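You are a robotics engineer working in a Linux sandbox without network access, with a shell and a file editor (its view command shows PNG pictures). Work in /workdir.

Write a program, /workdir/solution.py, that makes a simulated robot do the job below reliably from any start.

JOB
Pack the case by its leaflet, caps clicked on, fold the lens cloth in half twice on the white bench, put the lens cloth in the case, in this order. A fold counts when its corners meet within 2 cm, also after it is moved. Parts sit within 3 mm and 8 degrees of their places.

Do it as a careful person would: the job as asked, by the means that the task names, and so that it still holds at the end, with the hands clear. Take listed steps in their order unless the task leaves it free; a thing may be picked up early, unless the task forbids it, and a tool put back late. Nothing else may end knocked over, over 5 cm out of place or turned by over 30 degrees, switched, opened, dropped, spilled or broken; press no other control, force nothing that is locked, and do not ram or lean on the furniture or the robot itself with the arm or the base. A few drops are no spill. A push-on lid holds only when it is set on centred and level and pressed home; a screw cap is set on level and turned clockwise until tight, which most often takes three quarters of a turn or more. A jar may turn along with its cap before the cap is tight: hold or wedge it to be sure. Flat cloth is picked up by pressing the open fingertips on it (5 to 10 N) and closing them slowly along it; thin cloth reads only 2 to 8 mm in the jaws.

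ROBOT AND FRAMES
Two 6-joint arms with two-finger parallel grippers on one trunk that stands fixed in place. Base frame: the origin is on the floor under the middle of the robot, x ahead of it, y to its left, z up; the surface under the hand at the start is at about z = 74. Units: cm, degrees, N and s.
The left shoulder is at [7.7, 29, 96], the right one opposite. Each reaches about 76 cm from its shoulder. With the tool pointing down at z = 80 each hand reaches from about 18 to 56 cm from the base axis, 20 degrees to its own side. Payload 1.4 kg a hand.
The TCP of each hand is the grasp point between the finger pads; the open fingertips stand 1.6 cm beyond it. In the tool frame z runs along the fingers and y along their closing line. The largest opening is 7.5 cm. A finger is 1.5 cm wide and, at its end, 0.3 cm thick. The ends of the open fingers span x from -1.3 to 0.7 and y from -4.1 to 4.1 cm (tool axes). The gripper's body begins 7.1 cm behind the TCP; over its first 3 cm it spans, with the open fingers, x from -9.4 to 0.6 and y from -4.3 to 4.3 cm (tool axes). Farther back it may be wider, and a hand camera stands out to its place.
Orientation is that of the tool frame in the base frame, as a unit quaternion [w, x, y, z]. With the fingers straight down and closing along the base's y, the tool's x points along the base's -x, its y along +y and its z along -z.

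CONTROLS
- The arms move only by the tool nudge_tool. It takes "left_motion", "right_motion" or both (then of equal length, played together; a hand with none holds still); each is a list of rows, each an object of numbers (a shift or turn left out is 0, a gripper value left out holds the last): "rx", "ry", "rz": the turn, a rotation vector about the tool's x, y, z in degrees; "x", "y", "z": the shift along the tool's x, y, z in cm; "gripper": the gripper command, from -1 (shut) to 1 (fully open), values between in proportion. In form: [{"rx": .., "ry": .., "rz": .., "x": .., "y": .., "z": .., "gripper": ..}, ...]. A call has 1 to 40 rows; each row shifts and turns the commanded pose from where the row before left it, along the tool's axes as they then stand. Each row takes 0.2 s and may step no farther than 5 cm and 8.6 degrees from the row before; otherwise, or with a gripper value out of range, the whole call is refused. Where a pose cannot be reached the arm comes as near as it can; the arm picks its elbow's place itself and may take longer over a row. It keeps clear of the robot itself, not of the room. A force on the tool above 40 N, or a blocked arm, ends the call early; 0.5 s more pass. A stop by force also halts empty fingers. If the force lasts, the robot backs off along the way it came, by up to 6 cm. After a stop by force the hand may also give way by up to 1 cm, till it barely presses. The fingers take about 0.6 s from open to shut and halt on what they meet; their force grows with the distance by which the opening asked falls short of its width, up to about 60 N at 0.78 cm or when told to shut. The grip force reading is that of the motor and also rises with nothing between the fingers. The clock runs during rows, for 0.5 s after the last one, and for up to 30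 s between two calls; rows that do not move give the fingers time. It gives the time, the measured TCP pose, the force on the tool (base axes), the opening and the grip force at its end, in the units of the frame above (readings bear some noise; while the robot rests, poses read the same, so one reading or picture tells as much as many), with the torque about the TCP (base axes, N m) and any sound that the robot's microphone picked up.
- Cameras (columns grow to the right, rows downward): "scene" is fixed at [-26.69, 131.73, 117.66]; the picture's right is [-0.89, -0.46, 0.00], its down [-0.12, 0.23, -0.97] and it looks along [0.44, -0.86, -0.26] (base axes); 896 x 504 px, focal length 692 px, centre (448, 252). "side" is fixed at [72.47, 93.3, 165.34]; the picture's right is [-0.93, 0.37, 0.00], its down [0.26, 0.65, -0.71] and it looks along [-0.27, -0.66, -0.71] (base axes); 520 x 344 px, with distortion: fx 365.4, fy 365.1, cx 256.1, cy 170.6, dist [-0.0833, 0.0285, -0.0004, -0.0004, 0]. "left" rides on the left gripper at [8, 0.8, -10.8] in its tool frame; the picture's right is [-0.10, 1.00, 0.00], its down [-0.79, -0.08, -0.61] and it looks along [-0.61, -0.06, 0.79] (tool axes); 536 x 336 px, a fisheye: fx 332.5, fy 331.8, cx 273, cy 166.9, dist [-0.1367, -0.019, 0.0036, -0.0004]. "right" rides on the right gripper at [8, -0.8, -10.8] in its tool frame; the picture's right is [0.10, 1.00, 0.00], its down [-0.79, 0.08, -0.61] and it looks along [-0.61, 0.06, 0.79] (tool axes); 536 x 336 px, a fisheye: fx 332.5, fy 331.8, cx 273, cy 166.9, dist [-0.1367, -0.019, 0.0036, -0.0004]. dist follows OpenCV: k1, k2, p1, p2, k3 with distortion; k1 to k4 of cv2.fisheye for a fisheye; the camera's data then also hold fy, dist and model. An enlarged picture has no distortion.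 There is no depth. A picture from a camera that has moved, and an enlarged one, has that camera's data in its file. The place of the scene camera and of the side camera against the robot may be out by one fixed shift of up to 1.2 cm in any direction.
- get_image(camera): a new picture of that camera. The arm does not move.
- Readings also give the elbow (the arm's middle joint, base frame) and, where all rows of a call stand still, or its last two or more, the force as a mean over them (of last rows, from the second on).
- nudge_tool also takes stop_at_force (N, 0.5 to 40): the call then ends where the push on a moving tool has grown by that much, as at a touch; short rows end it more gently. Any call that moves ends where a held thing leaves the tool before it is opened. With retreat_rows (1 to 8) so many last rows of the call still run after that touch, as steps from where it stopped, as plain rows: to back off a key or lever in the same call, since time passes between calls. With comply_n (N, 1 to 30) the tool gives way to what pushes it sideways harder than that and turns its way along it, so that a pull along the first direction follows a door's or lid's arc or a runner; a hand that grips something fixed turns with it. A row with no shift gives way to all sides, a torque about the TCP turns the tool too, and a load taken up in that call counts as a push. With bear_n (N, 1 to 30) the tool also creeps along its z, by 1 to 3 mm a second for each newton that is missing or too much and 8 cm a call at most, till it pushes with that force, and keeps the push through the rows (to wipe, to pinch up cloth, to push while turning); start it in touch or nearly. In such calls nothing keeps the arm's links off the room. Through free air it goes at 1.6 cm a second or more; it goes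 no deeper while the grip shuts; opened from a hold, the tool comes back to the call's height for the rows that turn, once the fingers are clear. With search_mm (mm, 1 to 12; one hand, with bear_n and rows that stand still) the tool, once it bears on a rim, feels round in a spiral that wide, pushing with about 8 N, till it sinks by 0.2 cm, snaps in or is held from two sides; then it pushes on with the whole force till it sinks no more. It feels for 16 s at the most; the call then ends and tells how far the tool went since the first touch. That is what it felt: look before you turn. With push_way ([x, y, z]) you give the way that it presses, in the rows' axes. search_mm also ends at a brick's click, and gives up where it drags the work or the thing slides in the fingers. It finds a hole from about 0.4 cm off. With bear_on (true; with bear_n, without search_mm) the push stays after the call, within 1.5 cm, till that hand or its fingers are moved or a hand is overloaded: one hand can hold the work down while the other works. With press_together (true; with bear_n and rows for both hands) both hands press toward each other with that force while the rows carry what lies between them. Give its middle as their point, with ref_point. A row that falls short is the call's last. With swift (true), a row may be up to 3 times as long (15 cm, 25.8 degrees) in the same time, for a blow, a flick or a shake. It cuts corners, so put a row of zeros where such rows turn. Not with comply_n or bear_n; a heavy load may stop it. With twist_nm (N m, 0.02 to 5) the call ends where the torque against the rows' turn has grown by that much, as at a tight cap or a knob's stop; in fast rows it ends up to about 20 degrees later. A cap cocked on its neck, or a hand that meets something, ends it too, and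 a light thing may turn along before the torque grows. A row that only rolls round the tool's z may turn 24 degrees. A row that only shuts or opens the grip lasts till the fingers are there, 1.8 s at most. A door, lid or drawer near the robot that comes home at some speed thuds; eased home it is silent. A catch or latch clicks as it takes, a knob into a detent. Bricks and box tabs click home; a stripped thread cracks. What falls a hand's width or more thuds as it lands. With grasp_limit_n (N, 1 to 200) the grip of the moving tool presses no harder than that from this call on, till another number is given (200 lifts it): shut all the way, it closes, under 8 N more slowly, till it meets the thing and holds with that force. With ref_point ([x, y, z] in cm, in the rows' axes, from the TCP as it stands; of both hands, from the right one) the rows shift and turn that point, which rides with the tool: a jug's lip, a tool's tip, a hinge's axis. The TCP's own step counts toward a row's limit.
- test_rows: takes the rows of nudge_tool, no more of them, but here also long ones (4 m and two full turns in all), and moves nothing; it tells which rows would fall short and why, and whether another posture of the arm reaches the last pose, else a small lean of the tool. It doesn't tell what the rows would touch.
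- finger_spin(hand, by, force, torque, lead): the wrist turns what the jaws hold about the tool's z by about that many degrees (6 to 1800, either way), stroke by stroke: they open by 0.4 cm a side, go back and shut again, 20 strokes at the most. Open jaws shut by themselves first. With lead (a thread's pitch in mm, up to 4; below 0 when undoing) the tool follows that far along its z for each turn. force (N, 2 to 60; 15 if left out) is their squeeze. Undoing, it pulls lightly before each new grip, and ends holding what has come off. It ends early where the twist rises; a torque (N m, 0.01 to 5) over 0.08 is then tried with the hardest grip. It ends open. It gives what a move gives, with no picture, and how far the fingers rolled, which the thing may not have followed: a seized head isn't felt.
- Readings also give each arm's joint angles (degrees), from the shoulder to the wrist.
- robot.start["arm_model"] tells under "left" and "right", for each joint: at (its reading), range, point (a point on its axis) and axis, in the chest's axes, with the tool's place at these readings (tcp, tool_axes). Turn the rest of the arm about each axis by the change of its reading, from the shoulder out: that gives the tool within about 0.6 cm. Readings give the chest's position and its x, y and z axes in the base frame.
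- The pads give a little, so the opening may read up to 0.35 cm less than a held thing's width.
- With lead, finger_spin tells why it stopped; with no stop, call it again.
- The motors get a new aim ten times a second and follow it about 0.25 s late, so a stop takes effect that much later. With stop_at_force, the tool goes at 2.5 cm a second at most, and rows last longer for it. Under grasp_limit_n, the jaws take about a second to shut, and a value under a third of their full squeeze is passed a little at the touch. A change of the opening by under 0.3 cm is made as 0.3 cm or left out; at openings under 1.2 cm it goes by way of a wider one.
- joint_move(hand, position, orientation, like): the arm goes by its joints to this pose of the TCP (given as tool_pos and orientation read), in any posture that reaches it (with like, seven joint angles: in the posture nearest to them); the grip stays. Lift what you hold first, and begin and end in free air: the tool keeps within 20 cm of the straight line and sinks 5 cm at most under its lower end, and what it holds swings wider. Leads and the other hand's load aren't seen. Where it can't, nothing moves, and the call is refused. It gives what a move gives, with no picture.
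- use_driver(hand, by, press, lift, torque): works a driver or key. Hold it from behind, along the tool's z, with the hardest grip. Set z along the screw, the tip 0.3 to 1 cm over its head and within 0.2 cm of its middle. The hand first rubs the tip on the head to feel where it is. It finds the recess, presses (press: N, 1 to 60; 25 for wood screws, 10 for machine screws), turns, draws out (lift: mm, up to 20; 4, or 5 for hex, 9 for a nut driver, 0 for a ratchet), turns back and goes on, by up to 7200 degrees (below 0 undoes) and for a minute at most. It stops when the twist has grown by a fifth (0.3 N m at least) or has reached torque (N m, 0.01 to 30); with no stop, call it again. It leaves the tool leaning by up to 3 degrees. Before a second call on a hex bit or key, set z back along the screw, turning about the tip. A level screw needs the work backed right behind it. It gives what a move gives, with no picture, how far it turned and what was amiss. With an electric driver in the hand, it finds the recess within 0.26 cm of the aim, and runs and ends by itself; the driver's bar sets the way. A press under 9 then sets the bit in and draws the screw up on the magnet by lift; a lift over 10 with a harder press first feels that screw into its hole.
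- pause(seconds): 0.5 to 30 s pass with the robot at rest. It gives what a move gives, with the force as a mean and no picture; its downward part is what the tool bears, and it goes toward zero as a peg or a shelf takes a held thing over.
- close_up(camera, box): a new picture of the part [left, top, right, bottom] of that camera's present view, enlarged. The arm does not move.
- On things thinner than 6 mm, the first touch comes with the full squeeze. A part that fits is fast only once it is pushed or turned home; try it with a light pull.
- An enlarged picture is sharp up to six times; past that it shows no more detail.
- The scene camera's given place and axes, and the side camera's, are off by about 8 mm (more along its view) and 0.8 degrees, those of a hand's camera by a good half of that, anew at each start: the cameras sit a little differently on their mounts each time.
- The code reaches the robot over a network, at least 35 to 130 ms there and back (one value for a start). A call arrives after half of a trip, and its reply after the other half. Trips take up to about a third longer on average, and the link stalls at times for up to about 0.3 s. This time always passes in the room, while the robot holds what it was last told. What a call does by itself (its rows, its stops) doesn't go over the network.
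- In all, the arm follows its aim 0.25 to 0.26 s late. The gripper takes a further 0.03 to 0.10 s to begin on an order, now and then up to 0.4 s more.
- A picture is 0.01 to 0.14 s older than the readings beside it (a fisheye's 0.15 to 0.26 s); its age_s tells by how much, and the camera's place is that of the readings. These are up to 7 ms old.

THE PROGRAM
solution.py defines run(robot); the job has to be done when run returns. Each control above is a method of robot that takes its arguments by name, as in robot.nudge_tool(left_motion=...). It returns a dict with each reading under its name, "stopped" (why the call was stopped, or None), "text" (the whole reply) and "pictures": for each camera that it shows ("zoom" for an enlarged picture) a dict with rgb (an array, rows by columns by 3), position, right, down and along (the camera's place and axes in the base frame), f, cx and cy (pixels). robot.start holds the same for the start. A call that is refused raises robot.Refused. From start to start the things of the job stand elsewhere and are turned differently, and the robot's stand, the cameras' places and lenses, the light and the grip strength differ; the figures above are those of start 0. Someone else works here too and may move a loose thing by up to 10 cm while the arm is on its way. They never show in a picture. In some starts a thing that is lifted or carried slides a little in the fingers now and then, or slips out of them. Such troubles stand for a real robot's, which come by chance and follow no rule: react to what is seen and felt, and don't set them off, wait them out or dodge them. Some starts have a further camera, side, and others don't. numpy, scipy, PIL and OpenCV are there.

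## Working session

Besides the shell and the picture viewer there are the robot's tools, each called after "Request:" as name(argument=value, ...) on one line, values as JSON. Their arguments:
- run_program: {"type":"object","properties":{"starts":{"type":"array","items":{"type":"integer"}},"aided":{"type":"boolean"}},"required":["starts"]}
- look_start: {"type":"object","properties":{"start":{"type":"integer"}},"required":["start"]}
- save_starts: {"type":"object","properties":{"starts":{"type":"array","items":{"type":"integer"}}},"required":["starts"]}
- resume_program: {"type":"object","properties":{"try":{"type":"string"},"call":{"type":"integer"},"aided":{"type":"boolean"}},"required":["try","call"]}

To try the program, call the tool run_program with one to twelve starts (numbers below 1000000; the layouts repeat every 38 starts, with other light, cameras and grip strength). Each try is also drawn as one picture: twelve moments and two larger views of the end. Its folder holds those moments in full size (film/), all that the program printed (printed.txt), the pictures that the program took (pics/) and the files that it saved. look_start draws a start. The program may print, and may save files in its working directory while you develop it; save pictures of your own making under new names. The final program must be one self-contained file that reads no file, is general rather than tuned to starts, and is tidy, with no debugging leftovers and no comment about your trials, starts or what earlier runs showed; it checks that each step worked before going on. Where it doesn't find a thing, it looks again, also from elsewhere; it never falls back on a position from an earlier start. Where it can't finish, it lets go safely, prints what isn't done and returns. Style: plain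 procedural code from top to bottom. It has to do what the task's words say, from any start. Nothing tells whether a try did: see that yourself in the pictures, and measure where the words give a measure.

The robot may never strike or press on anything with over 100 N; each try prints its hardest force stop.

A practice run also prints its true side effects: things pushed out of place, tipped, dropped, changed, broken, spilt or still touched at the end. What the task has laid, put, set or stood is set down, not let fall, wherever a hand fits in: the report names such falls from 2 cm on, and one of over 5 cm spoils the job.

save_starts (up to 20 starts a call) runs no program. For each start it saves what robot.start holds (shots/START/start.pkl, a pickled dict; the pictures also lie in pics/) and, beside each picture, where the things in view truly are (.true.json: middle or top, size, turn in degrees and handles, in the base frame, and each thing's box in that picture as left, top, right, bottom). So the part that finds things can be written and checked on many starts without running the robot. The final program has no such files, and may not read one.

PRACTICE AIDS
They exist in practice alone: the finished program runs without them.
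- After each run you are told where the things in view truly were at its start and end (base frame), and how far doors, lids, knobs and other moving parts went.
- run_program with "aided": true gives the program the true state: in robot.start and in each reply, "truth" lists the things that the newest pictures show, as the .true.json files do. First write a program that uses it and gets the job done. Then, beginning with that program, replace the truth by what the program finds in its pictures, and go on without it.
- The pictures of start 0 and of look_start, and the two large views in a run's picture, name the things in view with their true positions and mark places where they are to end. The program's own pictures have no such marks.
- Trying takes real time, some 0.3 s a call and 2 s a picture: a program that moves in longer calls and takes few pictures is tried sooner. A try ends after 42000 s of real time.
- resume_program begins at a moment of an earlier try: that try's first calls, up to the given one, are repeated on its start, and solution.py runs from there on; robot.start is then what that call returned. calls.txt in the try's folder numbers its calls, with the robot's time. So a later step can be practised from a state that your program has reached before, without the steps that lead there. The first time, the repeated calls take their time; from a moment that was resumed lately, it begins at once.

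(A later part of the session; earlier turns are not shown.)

View /workdir/v/a.png

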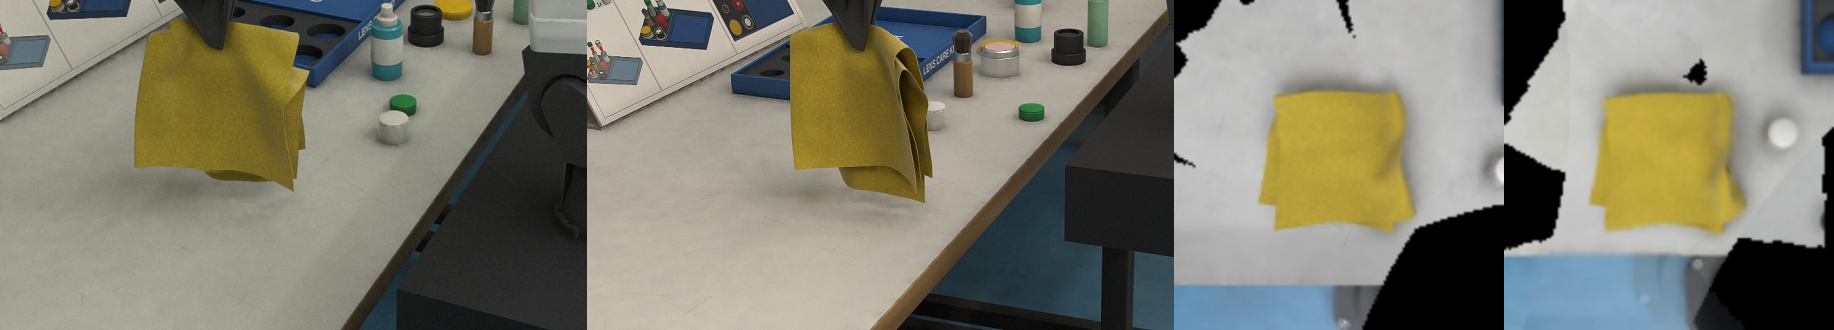

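```bash
cd /workdir/dev; ls; wc -l p*.py; cat p1.py
```

```text
c0.py
cal.pkl
cx.py
dbg.py
e1.py
e2.py
e3.py
e4.py
e5.py
ed.py
g1.py
g2.py
k1.py
last.sh
lay.py
lib0.py
mk.sh
mock.py
mont.py
off.py
p1.py
p2.py
p3.py
p4.py
p5.py
p6.py
p7.py
p8.py
p8_old.py
r1.py
r2.py
rx.py
sight.pkl
sight2.pkl
summ.py
sv.py
t1.py
t10.py
t11.py
t12.py
t13.py
t14.py
t15.py
t16.py
t17.py
t18.py
t19.py
t2.py
t20.py
t21.py
t22.py
t23.py
t24.py
t25.py
t26.py
t27.py
t28.py
t29.py
t3.py
t30.py
t31.py
t32.py
t33.py
t34.py
t35.py
t36.py
t4.py
t40.py
t41.py
t5.py
t6.py
t7.py
t8.py
t9.py
vis0.py
x1.py
x10.py
x11.py
x2.py
x3.py
x4.py
x5.py
x6.py
x7.py
x8.py
x9.py
zv.py
  189 p1.py
  244 p2.py
  256 p3.py
  260 p4.py
   70 p5.py
  185 p6.py
   95 p7.py
  313 p8.py
  180 p8_old.py
 1792 total
"""Packs the lens care kit by its leaflet, folds the lens cloth twice and lays it in the case.

Lengths are in cm and angles in degrees. Poses are 4 x 4 matrices in the base frame.
"""
import cv2
import numpy as np
from scipy.spatial import ConvexHull
from scipy.spatial.transform import Rotation

BENCH = 74.0
SIDE = {'left': 1.0, 'right': -1.0}
LIMITS = np.array([[-148, 173], [-88, 118], [2, 175], [-88, 88], [2, 178], [-118, 118]], float)
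UPPER_ARM, FOREARM, ELBOW_BEND = 26.4, np.hypot(24.5, 6.0), np.arctan2(24.5, 6.0)
FULL_OPEN = 7.5

# Colours are relative to the white of the bench.
COLOUR = {
    'blue': (.23, .39, .63), 'foam': (.3, .3, .33), 'black': (.27, .27, .28), 'glass': (.53, .53, .56),
    'silver': (1.08, 1.08, 1.09), 'pink': (1.11, .96, .95), 'tan': (.7, .53, .36), 'bristle': (.33, .3, .28),
    'red': (.8, .25, .23), 'mint': (.7, .88, .75), 'white': (1.15, 1.15, 1.14), 'teal': (.34, .72, .82),
    'green': (.32, .66, .41), 'yellow': (1.02, .84, .2), 'cloth': (1.05, .92, .48)}

# Outline of each round part from its foot up: (height, radius, colour of the band that ends here).
PROFILE = {
    'loupe': [(0, 2.1, ''), (1.42, 2.1, 'black'), (1.42, 1.78, 'black'), (3.59, 1.78, 'black'), (3.59, 1.28, 'black'),
              (3.2, 1.28, 'black'), (3.2, 0, 'glass')],
    'tin': [(0, 2.21, ''), (.09, 2.3, 'silver'), (2.37, 2.3, 'silver'), (2.37, 2.04, 'silver'), (3.03, 2.04, 'silver'),
            (3.2, 1.81, 'silver'), (3.2, 0, 'pink')],
    'blower': [(0, 1.8, ''), (.1, 1.89, 'red'), (1.6, 1.89, 'red'), (2.6, 2.24, 'red'), (4.3, 2.24, 'red'),
               (6.2, .8, 'red'), (6.2, .57, 'red'), (9.2, .24, 'black'), (9.2, 0, 'black')],
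    'brush': [(0, 1, ''), (.08, 1.07, 'tan'), (4.22, 1.07, 'tan'), (4.22, .94, 'tan'), (5.26, .94, 'silver'),
              (6.88, 1.16, 'bristle'), (7.58, .63, 'bristle'), (7.58, 0, 'bristle')],
    'cleaner': [(0, 1.64, ''), (.06, 1.7, 'teal'), (1.82, 1.7, 'teal'), (4.82, 1.7, 'white'), (5.84, 1.7, 'teal'),
                (6.04, 1.49, 'teal'), (6.04, 1.09, 'teal'), (7.04, 1.09, 'white'), (7.04, .6, 'white'),
                (8.15, .6, 'white'), (8.15, 0, 'white')],
    'swab tube': [(0, 1.28, ''), (5.92, 1.28, 'mint'), (5.92, 1.05, 'mint'), (6.67, 1.05, 'mint'), (6.86, .78, 'mint'),
                  (6.86, 0, 'white')],
    'tin cap': [(0, 2.31, ''), (.09, 2.4, 'yellow'), (1.05, 2.4, 'yellow'), (1.14, 2.31, 'yellow'), (1.14, 0, 'yellow')],
    'swab cap': [(0, 1.33, ''), (.06, 1.39, 'green'), (1.24, 1.39, 'green'), (1.34, 1.29, 'green'), (1.34, 0, 'green')],
    'cleaner cap': [(0, 1.35, ''), (.1, 1.45, 'white'), (2.46, 1.45, 'white'), (2.54, 1.37, 'white'), (2.54, 0, 'white')]}
SHAPE = {name: np.array([p[:2] for p in outline], float) for name, outline in PROFILE.items()}

# The case, in its own frame: the origin is under its middle and the pockets lie toward +y.
CASE_HALF, CASE_RIM, DIVIDER, FOAM_TOP, CASE_FLOOR = np.array([9.7, 16.1]), 2.22, 2.42, 1.76, .42
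FOAM_MIDDLE, FOAM_HALF = np.array([0, 9.49]), np.array([9.34, 6.24])
BAY_MIDDLE, BAY_HALF = np.array([0, -6.4]), np.array([9.3, 9.3])
POCKET = {'loupe': (-6.2, 6.4, 2.15), 'tin': (-6.2, 12.6, 2.35), 'blower': (0, 6.4, 1.95),
          'brush': (0, 12.6, 1.15), 'cleaner': (6.2, 6.4, 1.76), 'swab tube': (6.2, 12.6, 1.35)}

W = {}      # the robot, its latest readings and all that is known about the scene


class Trouble(Exception):
    """A step could not be done."""


# ---------------------------------------------------------------- geometry and arm model

def rot(v):
    return cv2.Rodrigues(np.radians(np.asarray(v, float)))[0]


def pose(R, p):
    T = np.eye(4)
    T[:3, :3], T[:3, 3] = R, p
    return T


def shift(x=0.0, y=0.0, z=0.0):
    return pose(np.eye(3), [x, y, z])


def twist(v):
    """The pose of a six-vector: shift, then rotation vector."""
    return pose(rot(v[3:]), v[:3])


def inv(T):
    return pose(T[:3, :3].T, -T[:3, :3].T @ T[:3, 3])


def between(A, B):
    """The six-vector that leads from pose A to pose B, in A's axes."""
    D = inv(A) @ B
    return np.r_[D[:3, 3], Rotation.from_matrix(D[:3, :3]).as_rotvec(degrees=True)]


def apply(T, points):
    return np.asarray(points, float) @ T[:3, :3].T + T[:3, 3]


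def norm(v):
    return np.linalg.norm(v, axis=-1)


def unit(v):
    return v / (norm(v)[..., None] + 1e-12)


def tool(p, yaw=0.0, pitch=0.0):
    """Fingers down at p, leaning forward by pitch and turned about the vertical by yaw."""
    return pose(rot([0, 0, yaw]) @ rot([0, 180 - pitch, 0]), p)


def chain(hand, q):
    """The tool's pose, and a point and the direction of each joint axis, at joint angles q."""
    s = SIDE[hand]
    points = np.array([[6, 30 * s, 92], [8, 30 * s, 96], [8, 30 * s, 122.4], [32.5, 30 * s, 128.4],
                       [39.9, 30 * s, 128.4], [43.4, 30 * s, 128.4]])
    axes = np.array([[0, 0, -s], [0, 1, 0], [0, 1, 0], [0, 1, 0], [0, 0, s], [-s, 0, 0]])
    T, moved_points, moved_axes = np.eye(4), [], []
    for p, a, angle in zip(points, axes, q - np.array([0, 0, 90, 0, 90, 0])):
        moved_points.append(apply(T, p))
        moved_axes.append(T[:3, :3] @ a)
        R = rot(a * angle)
        T = T @ pose(R, p - R @ p)
    return T @ tool([56.53, 30 * s, 124.0], 0, 90), np.array(moved_points), np.array(moved_axes)


def forward(hand, q):
    return chain(hand, q)[0]


def joints_for(hand, T):
    """Joint angles for one pose or an array of poses; the elbow is past straight where the arm is too short."""
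    s = SIDE[hand]
    x, z, p = T[..., :3, 0], T[..., :3, 2], T[..., :3, 3]
    wrist = p - 16.63 * z - 4.4 * x - [6, 30 * s, 96]
    azimuth = np.arctan2(wrist[..., 1], wrist[..., 0])
    c, n = np.cos(azimuth), np.sin(azimuth)
    z_out, z_side = z[..., 0] * c + z[..., 1] * n, z[..., 1] * c - z[..., 0] * n
    x_out, x_side = x[..., 0] * c + x[..., 1] * n, x[..., 1] * c - x[..., 0] * n
    dip = np.arctan2(-z[..., 2], z_out)
    dip = np.where(dip < -np.pi / 2, dip + 2 * np.pi, dip)
    swing = np.arcsin(np.clip(z_side, -1, 1))
    r = np.hypot(wrist[..., 0], wrist[..., 1]) - 2 - 7.4 * np.cos(dip)
    h = wrist[..., 2] + 7.4 * np.sin(dip)
    k = (r * r + h * h - UPPER_ARM ** 2 - FOREARM ** 2) / (2 * UPPER_ARM * FOREARM)
    bend = np.arccos(np.clip(k, -1, 1))
    shoulder = np.arctan2(r, h) - np.arctan2(FOREARM * np.sin(bend), UPPER_ARM + FOREARM * np.cos(bend))
    elbow = bend - ELBOW_BEND
    roll = np.arctan2(np.cos(swing) * x_side - np.sin(swing) * (x_out * np.cos(dip) - x[..., 2] * np.sin(dip)),
                      -x_out * np.sin(dip) - x[..., 2] * np.cos(dip))
    return np.degrees(np.stack([-s * azimuth, shoulder, elbow + np.pi / 2 - 3 * np.maximum(k - 1, 0),
                                dip - shoulder - elbow, np.pi / 2 + s * swing, -s * roll], -1))


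def joint_room(hand, T):
    """How many degrees the nearest joint stays from its limit or the elbow from straight."""
    q = np.array([joints_for(hand, T), joints_for(hand, shift(*-W['drift'][hand]) @ T) - W['offset'][hand]])
    return np.minimum(np.minimum(q - LIMITS[:, 0], LIMITS[:, 1] - q).min(-1), (q[..., 2] - 17) / 2).min(0)


def jacobian(hand, q, T):
    """Shift and turn of the frame T, in its own axes, for one degree of each joint."""
    _, points, axes = chain(hand, q)
    return np.vstack([(np.radians(np.cross(axes, T[:3, 3] - points)) @ T[:3, :3]).T, (axes @ T[:3, :3]).T])


def read_pose(hand):
    w, x, y, z = W['reply'][hand + '_orientation']
    return pose(Rotation.from_quat([x, y, z, w]).as_matrix(), W['reply'][hand + '_tool_pos'])


def read_joints(hand):
    return joints_for(hand, read_pose(hand))


def steering(hand, q):
    """Degrees of each joint for one cm of the tool along each base axis."""
    return np.linalg.inv(jacobian(hand, q, shift(*forward(hand, q)[:3, 3])))[:, :3]


def joint_error(hand, steer):
    """By how much the joints differ from their readings: fixed offsets, and a bounded drift of the tool."""
    drift = steer @ W['drift'][hand]
    return W['offset'][hand] + drift / max(1, abs(drift).max() / 10)


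def tool_now(hand):
    """Where the tool really is, by the calibration."""
    q = read_joints(hand)
    return forward(hand, q + joint_error(hand, steering(hand, q)))


def opening(hand):
    return W['reply'][hand + '_width']
```

```bash
cd /workdir/dev; cat p8.py
```

```text
# ---------------------------------------------------------------- handling the cloth

TIP = shift(.7, 0, 1.6)     # the corner of the fingertips that meets the bench
INSET, HEM = 1.2, 2.9       # how far from the cloth's side, and from the last crease, the fingertips pinch
LEANS = np.array([(turn, pitch, roll) for turn in range(-36, 37, 12) for pitch in range(-15, 46, 10)
                  for roll in range(-45, 46, 15)], float)
UPRIGHT = LEANS[(LEANS[:, 2] == 0) & (LEANS[:, 1] > 0)]
STRAIGHT = UPRIGHT[UPRIGHT[:, 0] == 0]
# Ways of the fingertips: distance to the side on which the cloth comes to lie, and height.
LIFT = np.array([(0, 0), (0, 15.5)])
LAY = np.array([(16.5, 15.5), (9, 10.3), (3.2, 4.5), (0, 1.2)])
STOW = np.array([(12, 12.5), (6.5, 8), (2, 3.5), (0, 1.4)])


def leaning(points, yaw, leans):
    """Tool poses with the fingertips at the points, for each lean (turn, pitch and roll) from the yaw."""
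    turn, pitch, roll = np.reshape(leans, (-1, 3)).T
    R = Rotation.from_euler('ZXY', np.c_[yaw + turn, roll, 180 - pitch], degrees=True).as_matrix()
    poses = np.tile(np.eye(4), np.shape(points)[:-1] + (len(R), 1, 1))
    poses[..., :3, :3], poses[..., :3, 3] = R, np.asarray(points)[..., None, :] - R @ TIP[:3, 3]
    return poses


def way_points(places, yaw, side, way):
    """The points of a way that ends at each of the places; side is 1 on the left of the yaw and -1 on its right."""
    xy = np.reshape(places, (-1, 1, 2)) + side * way[:, :1] * direction(yaw + 90)
    return np.dstack([xy, np.broadcast_to(BENCH + way[:, 1], xy.shape[:2])])


def lean_costs(hand, points, yaw, leans, liked=(0, 15, 0), span=np.inf):
    """What each lean costs at each point; infinite if out of reach, or in the way of things or of a hand at the span."""
    hull = hand_points(5)[::2] - TIP[:3, 3]
    cloud = hull[hull[:, 2] < -3] @ leaning(np.zeros(3), yaw, leans)[:, :3, :3].transpose(0, 2, 1)
    room = joint_room(hand, leaning(points, yaw, leans))
    fine = (room > 0) & ((cloud[..., :2] @ direction(yaw)).max(1) < span / 2 - .6)
    index = np.nonzero(fine)
    cloud = points[index[:-1]][:, None] + cloud[index[-1]]
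    fine[index] = (on_map(W['floor'], cloud) < cloud[..., 2] - 1).all(1)
    return np.where(fine, 3 * np.exp(-abs(room) / 3), np.inf) + (((leans - liked) / (25, 50, 45)) ** 2).sum(1)


def line_ends(middles, line, span):
    """Place and yaw of each hand when they face each other over the span."""
    return {hand: (middles + s * span / 2 * direction(line), line + 90 + 90 * s) for hand, s in SIDE.items()}


def both_cost(middles, line, span, side, way, leans):
    return sum(lean_costs(hand, way_points(places, yaw, -SIDE[hand] * side, way), yaw, leans, span=span).min(-1).mean(-1)
               for hand, (places, yaw) in line_ends(middles, line, span).items())


def one_cost(hand, places, yaw, side, way, leans=STRAIGHT):
    """For each place and lean the cost of taking one hand along the way."""
    return lean_costs(hand, way_points(places, yaw, side, way), yaw, leans).mean(1)


def free_places(line, width, length, step=2.0):
    """Middles at which such a rectangle lies on the bench, clear of all things."""
    middles = grid_points(np.arange(W['front'] + 6, 62, step), np.arange(-40, 40, step))[:, :2]
    ground = spots((middles[:, None], line, width, length), *grid_points(*[np.linspace(-1, 1, 15)] * 2).T[:2])
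    return middles[((on_map(W['floor'], ground) == BENCH) & (ground[..., 0] > W['front'])).all(1)]


def cheapest(options, what):
    """The rest of the option whose first entry is the lowest."""
    best = min(options, key=lambda option: option[0], default=[np.inf])
    if np.isinf(best[0]):
        raise Trouble('there is no way to ' + what)
    return best[1:]


def fingertips(hand):
    return (tool_now(hand) @ TIP)[:3, 3]


def set_all_fingers(hands, widths):
    return send({hand: [joints_for(hand, W['command'][hand])] * len(widths) for hand in hands}, widths)


def slide(piece, goal, goal_line):
    """Draws the flat cloth over the bench under both fingertips, till its middle lies at the goal."""
    middle, line, width, length = piece
    steps = np.linspace(0, 1, 3 + int(max(norm(goal - middle), abs(goal_line - line) / 3) / 1.5))
    frames = np.array([pose(rot([0, 0, line - 90 + k * (goal_line - line)]), [*(middle + k * (goal - middle)), BENCH])
                       for k in steps])
    options = []
    for x, y, _ in grid_points(np.array([-1, 0, 1]) * (length / 2 - 5), np.array([-1, 0, 1]) * (width / 2 - 5.5)):
        way = apply(frames[-1], [x, y, 0]) - apply(frames[0], [x, y, 0])
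        lead = unit(way) @ (apply(frames[0], [x, y, 0]) - frames[0][:3, 3])
        for hand in SIDE:
            for yaw in range(-180, 180, 30):
                for pitch in (5, 20, 35):
                    poses = frames @ tool([x, y, 0], yaw, pitch) @ inv(TIP)
                    room, cloud = joint_room(hand, poses).min(), placed_points(poses, hand_points(6)[::2])
                    if room > 2 and (on_map(W['floor'], cloud) < cloud[..., 2] + 1).all():
                        options.append((-norm(way) - lead + pitch / 10 + 20 / room, hand, poses))
    hand, poses = cheapest(options, 'slide the cloth into reach')
    use(hand)
    travel(hand, shift(z=2) @ poses[0], 6)
    settle(hand, shift(z=.6) @ poses[0], within=(.5, .5, .4, .6, .6, 5))
    follow({hand: [poses[0]] * 8 + list(poses)}, bear_n=3)
    lag = (poses[-1] @ TIP)[:2, 3] - fingertips(hand)[:2]       # the soft wrist stays behind by about as much each time
    follow({hand: path_to(tool_now(hand), shift(*lag) @ poses[-1], least=8)}, bear_n=3)
    glide(hand, shift(z=4) @ tool_now(hand), 1.5)


def aim(hand, place, yaw, lean, width, edges):
    """Looks down on a place on the cloth and gives the pose for a pinch there, set right by the cloth's edges.

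    Each edge is given by its bearing from the yaw and its distance from the place.
    """
    down = leaning(np.r_[place, BENCH], yaw, lean)[0]
    travel(hand, shift(z=7) @ down, width)
    view, rows, offsets = look(hand), list(.01 * np.eye(2)), [0, 0]
    for angle, distance in edges:
        out, along = direction(yaw + angle), direction(yaw + angle + 90)
        offset = see_edge(view, place + distance * out - 3 * along, 6 * along, -out)
        note((hand, angle, offset))
        if offset is not None:
            rows.append(-out)
            offsets.append(offset)
    return shift(*np.linalg.lstsq(rows, offsets, rcond=None)[0]) @ down


def bear_down(hand, force):
    for _ in range(3):
        height = fingertips(hand)[2]
        press(hand, TIP, force)
        if height - fingertips(hand)[2] < .6:
            break


def pinch(downs, width, force):
    """Presses each hand's open fingertips on the cloth at its pose and closes them along it; gives the thinnest hold."""
    for hand, down in downs.items():
        glide(hand, shift(z=.8) @ down, 1.5)
        settle(hand, shift(z=.8) @ down, within=(.2, .2, .4, .7, .7, 3))
        glide(hand, shift(z=-.2) @ down, .4)
        bear_down(hand, force)
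        W['squeeze'][hand] = 200
    if not set_all_fingers(downs, np.r_[np.arange(width, 1.2, -.35), 0, 0]):
        for hand in downs:
            press(hand, TIP, force)
        set_all_fingers(downs, [0, 0])
    for hand in downs:
        press(hand, TIP, 0)
    return min(map(opening, downs))


def unpinch(hands, width, force):
    """Opens the fingers, on the cloth with the force so that its ridge is spread flat, and lifts them off."""
    for hand in hands if force else ():
        bear_down(hand, force)
    set_all_fingers(hands, np.r_[np.arange(1.3, width, .4), width, width])
    follow({hand: path_to(tool_now(hand), shift(z=6) @ tool_now(hand), 1.5, least=6)[:6] for hand in hands})


# ---------------------------------------------------------------- folding

def move_line(middle, line, span, side, step, leans):
    """Brings the fingertips of both hands together to a step of a way; tells whether they still hold the cloth."""
    ends = {hand: way_points(place, yaw, -SIDE[hand] * side, np.array([step]))[0, 0]
            for hand, (place, yaw) in line_ends(middle, line, span).items()}
    starts, ways = {hand: fingertips(hand) for hand in SIDE}, {hand: [tool_now(hand)] for hand in SIDE}
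    for k in np.linspace(0, 1, 2 + int(max(norm(ends[hand] - starts[hand]) for hand in SIDE) / 6))[1:]:
        left, right = (starts[hand] + k * (ends[hand] - starts[hand]) for hand in SIDE)
        poses = {}
        for hand, (place, yaw) in line_ends((left + right)[:2] / 2, bearing(left - right), span).items():
            point = np.r_[place, (left + right)[2] / 2]
            lean = LEANS[lean_costs(hand, point[None], yaw, LEANS, leans[hand], span).argmin()]
            poses[hand] = leaning(point, yaw, lean)[0]
        for hand, way in paths_to({hand: way[-1] for hand, way in ways.items()}, poses, 1.5, 4).items():
            ways[hand] += way
    return follow({hand: way[1:] for hand, way in ways.items()}) and min(map(opening, SIDE)) > .06


def reach_cost(middles, line, width):
    return both_cost(middles, line, width - 2 * INSET, 1, LIFT[:1], UPRIGHT)


def bring_near(piece):
    """Slides the flat cloth to where both hands reach the ends of its midline; tells whether that was needed."""
    middle, line, width, length = piece
    now, options = reach_cost(middle, line, width)[0], []
    for goal_line in range(70, 111, 10):
        middles = free_places(goal_line, width - 1, length - 1, 1.5)
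        cost = reach_cost(middles, goal_line, width) + norm(middles - middle) / 40 + abs(goal_line - line) / 100
        options += [(c, c, m, goal_line) for c, m in zip(cost, middles)]
    cost, goal, goal_line = cheapest(options + [(now, now, middle, line)], 'reach the cloth with both hands')
    note(('reach', now, cost, goal, goal_line))
    if now < cost + .6:
        return False
    slide(piece, goal, goal_line)
    return True


def plan_strip(piece):
    """Where to lay the cloth after the first fold: where the fingertips end, their line, and the cloth's side of it."""
    middle, line, width, length = piece
    options = []
    for goal_line in range(60, 121, 15):
        middles = free_places(goal_line, width, length / 2 + 2)
        again = np.min([one_cost(hand, middles, goal_line + turn, 1, LIFT).min(-1, initial=np.inf)
                        for hand in SIDE for turn in (90, 270)], 0) + norm(middles - middle) / 100
        for side in (-1, 1):
            ends = middles - side * (length / 4 - 2.3) * direction(goal_line + 90)
            near = (again + norm(ends - (36, 0)) / 20).argsort()[:25]
            cost = again[near] + both_cost(ends[near], goal_line, width - 2 * INSET, side, LAY[[0, -1]], LEANS)
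            options += [(c + abs(goal_line - line) / 150, end, goal_line, side) for c, end in zip(cost, ends[near])]
    note(('strip', min([o[0] for o in options], default=0)))
    return cheapest(options, 'lay down the folded cloth')


def fold_once(piece):
    """Lifts the cloth by both ends of its midline, so that the halves hang together, and draws it down flat."""
    middle, line, width, length = piece
    goal, goal_line, side = plan_strip(piece)
    leans, downs = {}, {}
    park('left')
    for hand, (place, yaw) in list(line_ends(middle, line, width - 2 * INSET).items())[::-1]:
        leans[hand] = UPRIGHT[lean_costs(hand, np.array([[*place, BENCH]]), yaw, UPRIGHT, span=width - 2 * INSET).argmin()]
        downs[hand] = aim(hand, place, yaw, leans[hand], 4.2, ((180, INSET), (90, length / 2), (-90, length / 2)))
    note(('fold', goal, goal_line, side, *leans.values()))
    if pinch(downs, 4.2, 8) < .08:
        raise Trouble('the hands did not get the cloth')
    note('pinched')
    left, right = fingertips('left')[:2], fingertips('right')[:2]
    moves = [((left + right) / 2, bearing(left - right), LIFT[1])] + [(goal, goal_line, step) for step in LAY]
    for middle, line, step in moves:
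        if not move_line(middle, line, norm(left - right) - .3, side, step, leans):
            raise Trouble('the cloth slipped from the fingers')
    unpinch(SIDE, 3.5, 0)
    park('right')
    W['active'] = 'left'
    return goal + side * (length / 4 - 2.3) * direction(goal_line + 90), goal_line + 90, length / 2, width


def carry(hand, end, yaw, side, lean, way):
    """Lifts the pinched cloth till it hangs, takes it to the way's start and draws it down along the way."""
    up = tool_now(hand)
    up = shift(z=BENCH + way[0, 1] - fingertips(hand)[2]) @ up
    glide(hand, up, 1.5)
    note('up')
    hanging = grid_points(np.linspace(-7.5, 7.5, 9), [-1.5, 1.5], 1.5 - way[0, 1]) @ rot([0, 0, heading(up)[0]]).T
    poses = leaning(way_points(end, yaw, side, way)[0], yaw, lean)[:, 0]
    travel(hand, poses[0], load=('cloth', hanging @ up[:3, :3] + TIP[:3, 3]))
    note('there')
    if not follow({hand: sum((path_to(A, B, 1.2) for A, B in zip(poses, poses[1:])), [])}) or opening(hand) < .06:
        raise Trouble('the cloth slipped from the fingers')
    settle(hand, poses[-1], within=(.5, .5, .4, 1.5, 1.5, 5), tries=3)


def plan_stow(size):
    """For each straight lean the cost of laying the folded cloth in the bay, and how: place, yaw and side."""
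    middle, turn = apply(W['scene']['case'], [*BAY_MIDDLE, 0])[:2], bearing(W['scene']['case'][:, 0])
    plans = [(middle - side * (size / 2 - HEM) * direction(yaw + 90), yaw, side)
             for yaw in turn + np.array([-90, 0, 90]) for side in (-1, 1)]
    cost = np.array([one_cost('right', *plan, STOW)[0] + .5 * (plan[2] * direction(plan[1] + 90)[1] > -.5) for plan in plans])
    return cost.min(0), [plans[i] for i in cost.argmin(0)]


def fold_again(piece):
    """Lifts the strip by its middle, so that its halves hang together, and draws it down flat."""
    middle, line, width, length = piece
    stow_cost, options = plan_stow(width)[0], []
    takes = [(hand, line + turn, one_cost(hand, middle, line + turn, 1, LIFT)[0]) for hand in SIDE for turn in (0, 180)]
    for yaw in range(-180, 180, 15):
        middles = free_places(yaw, width + 2, length / 2 + 2, 3)
        for side in (-1, 1):
            ends = middles - side * (length / 4 - 2.3) * direction(yaw + 90)
            again = np.min([(one_cost('right', ends, yaw + turn, 1, LIFT * .8) + stow_cost).min(-1, initial=np.inf)
                            for turn in (0, 180)], 0) + norm(middles - middle) / 60
            near = again.argsort()[:10]
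            for hand, take_yaw, take in takes:
                cost = again[near, None] + take + one_cost(hand, ends[near], yaw, side, LAY[[0, -1]])
                cost += abs((yaw - take_yaw + 180) % 360 - 180) / 200
                options += [(c.min(), hand, take_yaw, STRAIGHT[c.argmin()], end, yaw, side) for c, end in zip(cost, ends[near])]
    hand, take_yaw, lean, end, yaw, side = cheapest(options, 'fold the cloth again')
    note(('again', min(o[0] for o in options), hand, take_yaw, lean, end, yaw, side))
    use(hand)
    down = aim(hand, middle, take_yaw, lean, 6, ((0, width / 2), (180, width / 2), (90, length / 2), (-90, length / 2)))
    down = vary(down)
    if pinch({hand: down}, 6, 10) < .08:
        raise Trouble('the hand did not get the cloth')
    note('pinched')
    carry(hand, end, yaw, side, lean, LAY)
    unpinch([hand], 3.5, 0)
    return end + side * (length / 4 - 2.3) * direction(yaw + 90), yaw + 90 - 90 * side, width, length / 2


def stow(piece):
    """Pinches the folded cloth beside its last crease, which is on the right of the line, and lays it in the bay."""
    middle, line, width, length = piece
    place, (stow_cost, plans) = middle + (length / 2 - HEM) * direction(line - 90), plan_stow(length)
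    options = []
    for side in (-1, 1):
        take_yaw = line + 90 - 90 * side
        for lean, take in zip(STRAIGHT, one_cost('right', place, take_yaw, 1, LIFT * .8)[0]):
            for yaw in bearing(W['scene']['case'][:, 0]) + np.array([-90, 0, 90]):
                end = apply(W['scene']['case'], [*BAY_MIDDLE, 0])[:2] - side * (length / 2 - HEM) * direction(yaw + 90)
                options.append((take + one_cost('right', end, yaw, side, STOW, lean[None])[0, 0], take_yaw, lean, end, yaw, side))
    take_yaw, lean, end, yaw, side = cheapest(options, 'bring the cloth to the case')
    note(('stow', min(o[0] for o in options), take_yaw, lean, end, yaw, side))
    use('right')
    down = aim('right', place, take_yaw, lean, 5, ((0, width / 2), (180, width / 2), (-90 * side, HEM)))
    if pinch({'right': down}, 5, 10) < .08:
        raise Trouble('the hand did not get the cloth')
    note('pinched')
    carry('right', end, yaw, side, lean, STOW)
    note('laid')
    unpinch(['right'], 5, 5)
```

```bash
cd /workdir/dev; cat p3.py
```

```text
# ---------------------------------------------------------------- moving the arms

SLACK = np.array([.15, .9, .3, .45, .45, .4])       # degrees by which each joint trails its command
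STIFFNESS = np.array([1.4, 1.4, 1.4, .175, .175, .175])     # N m per degree


def call(tool_name, **arguments):
    W['reply'] = getattr(W['robot'], tool_name)(**arguments)
    W['heard'] += ' '.join(line for line in W['reply']['text'].split('\n') if line.startswith('heard'))
    return W['reply']


def path_to(A, B, step=3.0, turn=6.0, least=1):
    """Poses along the straight way from A to B, without A."""
    v = between(A, B)
    n = max(least, int(np.ceil(max(norm(v[:3]) / step, norm(v[3:]) / turn))))
    return [A @ twist(v * k / n) for k in range(1, n + 1)]


def paths_to(starts, ends, step=3.0, turn=6.0):
    """Straight ways for each hand in ends, all with the same number of poses."""
    n = max(len(path_to(starts[hand], T, step, turn)) for hand, T in ends.items())
    return {hand: path_to(starts[hand], T, step, turn, n) for hand, T in ends.items()}


def send(angles, widths=None, **how):
    """Commands each hand through its list of joint angles; tells whether all rows ran."""
    poses, grips = {hand: [W['command'][hand]] for hand in angles}, []
    for i, row in enumerate(zip(*angles.values())):
        ways = paths_to({hand: way[-1] for hand, way in poses.items()},
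                        {hand: forward(hand, q) for hand, q in zip(angles, row)}, 4.9, 8.4)
        for hand, way in ways.items():
            poses[hand] += way
        grips += [{} if widths is None else {'gripper': float(min(2 * widths[i] / FULL_OPEN - 1, 1))}] * len(way)
    for i in range(0, len(grips), 40):
        rows = {hand + '_motion': [dict(zip(('x', 'y', 'z', 'rx', 'ry', 'rz'), map(float, between(A, B))), **grip)
                                   for A, B, grip in zip(way[i:], way[i + 1:], grips[i:i + 40])]
                for hand, way in poses.items()}
        reply = call('nudge_tool', **rows, **how, grasp_limit_n=max(W['squeeze'][hand] for hand in angles))
        for hand, way in poses.items():
            W['command'][hand] = way[:i + 41][-1]
            if reply['stopped'] or how or 'out of reach' in reply['text']:
                anchor(hand, read_pose(hand))
        if reply['stopped']:
            return False
    return True


def learn_sag(hand, before):
    """Updates the middle of each joint's dead band from a move in free air that began at these angles."""
    q, sag = read_joints(hand), W['sag'][hand]
    lag = joints_for(hand, W['command'][hand]) - q
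    found = np.where(abs(q - before) > .12, lag - SLACK * np.sign(q - before), np.clip(sag, lag - SLACK, lag + SLACK))
    W['sag'][hand] = np.clip(sag + .3 * (found - sag), -1.5, 1.5)


def motor_angles(hand, T):
    """What the joints read when the tool really is at the pose, or as near to it as they go."""
    low, high = LIMITS[:, 0] + [1, 1, 16, 1, 1, 1], LIMITS[:, 1] - 1
    q = real = np.clip(joints_for(hand, T), low, high)
    for _ in range(4):
        q = np.clip(real - joint_error(hand, steering(hand, q)), low, high)
    return q


def anchor(hand, command):
    """Commands a pose by the joints, after which the commanded pose is known exactly."""
    call('joint_move', hand=hand, position=command[:3, 3].tolist(),
         orientation=np.roll(Rotation.from_matrix(command[:3, :3]).as_quat(), 1).tolist())
    W['command'][hand] = command


def follow(ways, width=None, **how):
    """Runs each hand along its list of poses, each joint's command leading by its dead band."""
    angles = {}
    for hand, poses in ways.items():
        q = np.array([read_joints(hand)] + [motor_angles(hand, T) for T in poses])
        angles[hand] = q[1:] + W['sag'][hand] + SLACK * np.tanh(np.diff(q, axis=0) / .05)
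    return send(angles, None if width is None else [width] * len(poses), **how)


def glide(hand, T, step=3.0, width=None):
    return follow({hand: path_to(tool_now(hand), T, step, 2.5 * step)}, width)


def set_fingers(hand, widths):
    """Runs the fingers through the widths while the arm's command stays."""
    return send({hand: [joints_for(hand, W['command'][hand])] * len(widths)}, widths)


def miss_of(hand, goal, grip):
    """Shift and turn (base axes) still needed to bring the frame grip, which rides on the tool, to the goal."""
    now = tool_now(hand) @ grip
    v = between(now, goal)
    return np.r_[now[:3, :3] @ v[:3], now[:3, :3] @ v[3:]]


def settle(hand, goal, grip=np.eye(4), within=(.1, .1, .2, 1.5, 1.5, 3), tries=8):
    """Brings the frame grip to the goal although the joints stick and slip, by moving few of them at a time."""
    extra = np.zeros(6)
    for _ in range(tries):
        miss = miss_of(hand, goal, grip) / within
        if max(norm(miss[:2]), *abs(miss[2:])) < 1:
            return True
        q = read_joints(hand)
        now = tool_now(hand)
        J = jacobian(hand, joints_for(hand, now), shift(*(now @ grip)[:3, 3])) / np.array(within)[:, None]
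        options = []
        for subset in range(1, 64):
            moving = np.array([subset >> i & 1 for i in range(6)], bool)
            K = J * moving
            step = np.linalg.solve(K.T @ K + .05 * np.eye(6), K.T @ miss)
            step = np.sign(step) * np.maximum(abs(step), np.minimum(SLACK, .3))
            options.append((((miss - K @ step) ** 2).sum() + ((K * np.minimum(SLACK, .3) / 2) ** 2).sum(), step))
        step = min(options, key=lambda option: option[0])[1]
        if not send({hand: [q + step + W['sag'][hand] + np.sign(step) * (SLACK + extra)]}):
            return False
        learn_sag(hand, q)
        stuck = (step != 0) & ((read_joints(hand) - q) * np.sign(step) < .12)
        extra = np.where(stuck, np.minimum(extra + .1, .6), 0)
    return False


# ---------------------------------------------------------------- keeping clear

def hand_points(width):
    """Points on the outside of the fingers, the palm, the wrist and the camera, in the tool frame."""
    points = []
    for z in (1.6, 1, .3, -.5, -1.5, -2.8, -4.2, -5.6, -7.1):
        front, thick = -.9 + .98 * (z - 1.6), .35 + .22 * (1.6 - z)
        points += [(x, s * (width / 2 + y), z) for x in np.linspace(front, .7, 2 + int((.7 - front) / 1.3))
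                   for y in (0, thick) for s in (1, -1)]
    points += [(x, y, z) for x in np.linspace(-9.4, .7, 6) for y in np.linspace(-4.5, 4.5, 7) for z in (-7.1, -10.1)]
    points += [(-4.4 + r * np.cos(t), r * np.sin(t), z) for r, z in ((3.2, -13), (4.5, -16), (4.5, -20), (4.5, -24))
               for t in np.arange(12) * np.pi / 6]
    points += [(x, y, z) for x in (2.5, 4.5, 6.5, 8.3, 10.2) for y in (-2.3, -.8, .8, 2.3) for z in (-10.2, -13)]
    return np.array(points)


def part_points(name):
    return np.vstack([ring_points(0, 0, z, r, 1)[:, :3] for z, r in SHAPE[name] if r > 0])


def obstacles(points, skip=()):
    """For each of the blocks and discs that the scene is made of: how far beside it the points lie, and its top."""
    def beside(xy, middle, half):
        return np.maximum(abs(xy[..., 0] - middle[0]) - half[0], abs(xy[..., 1] - middle[1]) - half[1])

    yield beside(points, (0, 0), (17, 45)), 85.5                        # the robot's own beam and shoulders
    yield np.hypot(points[..., 0] - 6.5, abs(points[..., 1]) - 30) - 5.5, 140.0
    for name, T in W['scene'].items():
        if name == 'case':
            local = apply(inv(T), points)
            edge = beside(local, (0, 0), CASE_HALF)
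            yield edge, BENCH + FOAM_TOP
            yield abs(edge + .18) - .18, BENCH + CASE_RIM
            yield beside(local, (0, 3.08), (CASE_HALF[0], .18)), BENCH + DIVIDER
            for front, top in ((13, 4), (14.5, 8), (16, 13), (18, 28)):     # the leaflet leans back behind the case
                yield beside(local, (front + 20, 3), (20, 28)), BENCH + top
        elif name not in skip:
            outline = np.vstack([SHAPE[name], (SHAPE[name][1:] + SHAPE[name][:-1]) / 2])
            if T[2, 2] > .95:
                distance = norm(points[..., :2] - T[:2, 3])
                for z, r in outline:
                    if ((outline >= (z, r)).all(1)).sum() == 1:
                        yield distance - r, T[2, 3] + z
            else:
                for z, r in outline:
                    middle = apply(T, [0, 0, z])
                    yield norm(points[..., :2] - middle[:2]) - r, middle[2] + r * norm(T[:2, 2])


def floor_under(points, margin, skip=()):
    """The height of the highest thing within the margin of each point, seen from above."""
    height = np.full(points.shape[:-1], BENCH)
    for distance, top in obstacles(points, skip):
        height[(distance < margin) & (height < top)] = top
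    return height


def floor_map(margin, skip=()):
    return floor_under(grid_points(*[np.arange(-100, 100, .4)] * 2), margin, skip).reshape(500, 500)


def on_map(heights, points):
    return heights[tuple(np.clip(points[..., i] * 2.5 + 250.5, 0, 499).astype(int) for i in (0, 1))]


def crowding(clouds, skip=()):
    """For each cloud of points a cost that grows as it nears things; about 1 where it all but touches one."""
    cost = np.exp((BENCH - clouds[..., 2].min(-1)) / .3)
    for distance, top in obstacles(clouds, skip):
        cost += np.exp(np.minimum(-np.maximum(distance, clouds[..., 2] - top).min(-1) / .3, 9))
    return cost


def placed_points(poses, points):
    return np.einsum('nij,kj->nki', poses[:, :3, :3], points) + poses[:, None, :3, 3]


def heading(T):
    """Yaw and pitch of a tool pose."""
    yaw = np.degrees(np.arctan2(-T[0, 1], T[1, 1]))
    along = rot([0, 0, -yaw]) @ T[:3, 2]
    return np.array([yaw, np.degrees(np.arctan2(along[0], -along[2]))])


def route(hand, A, B, width, load=()):
    """Poses from A to B along the lowest and shortest curve that clears everything, or None.

    load is a held thing's name and points on it, in the tool frame.
    """
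    points = np.vstack([hand_points(width), *load[1:]])
    qa, qb = joints_for(hand, A), joints_for(hand, B)
    t = np.linspace(0, 1, 20 + int(max(norm(B[:2, 3] - A[:2, 3]), norm(qb - qa) / 4)))[:, None]
    poses = np.array([forward(hand, q) for q in qa + t * (qb - qa)])
    cloud = placed_points(poses, points) - poses[:, None, :3, 3]
    pulls = np.array([(0, 0)] + [(r * np.cos(a), r * np.sin(a)) for r in (10, 24) for a in np.arange(8) * np.pi / 4])
    ways = (A[:2, 3] + t * t * (3 - 2 * t) * (B[:2, 3] - A[:2, 3]) + 3 * t * (1 - t) ** 2 * pulls[:, None, None]
            + 3 * t * t * (1 - t) * pulls[:, None]).reshape(-1, len(t), 2)
    run = np.cumsum(norm(np.diff(ways, axis=1, prepend=ways[:, :1])), 1)
    swept = ways[:, :, None] + cloud[..., :2]
    poses, options = np.tile(poses, (len(ways), 1, 1, 1)), []
    for margin, penalty in ((1.5, 0), (.9, 4), (.4, 10)):
        need = (on_map(floor_map(margin, load[:1]), swept) + margin - cloud[..., 2]).max(-1)
        need = np.maximum(need, min(A[2, 3], B[2, 3]))
        need[:, [0, -1]] = np.maximum(need[:, [0, -1]], [A[2, 3], B[2, 3]])
        heights = (need[:, None] - np.maximum(abs(run[..., None] - run[:, None]) - 1.2, 0)).max(-1)
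        poses[..., :3, 3] = np.dstack([ways, heights])
        room = joint_room(hand, poses).min(1)
        cost = (penalty + .12 * run[:, -1] + heights.max(1) / 2 + heights.mean(1) / 2 + np.maximum(4 - room, 0) / 2
                + np.where(room > -2, 0, np.inf))
        options.append((cost.min(), poses[cost.argmin()].copy()))
        if cost.min() < heights.min() + 12:
            break
    cost, poses = min(options, key=lambda option: option[0])
    if np.isinf(cost):
        return None
    poses = np.array([A] + path_to(A, poses[0], .5) + list(poses) + path_to(poses[-1], B, .5))
    rows = np.cumsum(np.maximum(norm(np.diff(poses[:, :3, 3], axis=0)) / (2 if load else 3),
                                abs(np.diff(joints_for(hand, poses), axis=0)).max(1) / 7))
    return list(poses[1:][np.diff(np.floor(rows), prepend=0) > 0]) + [B]


def travel(hand, T, width=None, load=()):
    poses = route(hand, tool_now(hand), T, max(opening(hand), width or 0), load)
    if poses is None:
        raise Trouble('there is no free way for the %s hand' % hand)
    if not follow({hand: poses}, width):
        raise Trouble('the %s hand met something on its way' % hand)


def park(hand):
    travel(hand, tool([24, 46 * SIDE[hand], 100], 35 * SIDE[hand], 0))
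```

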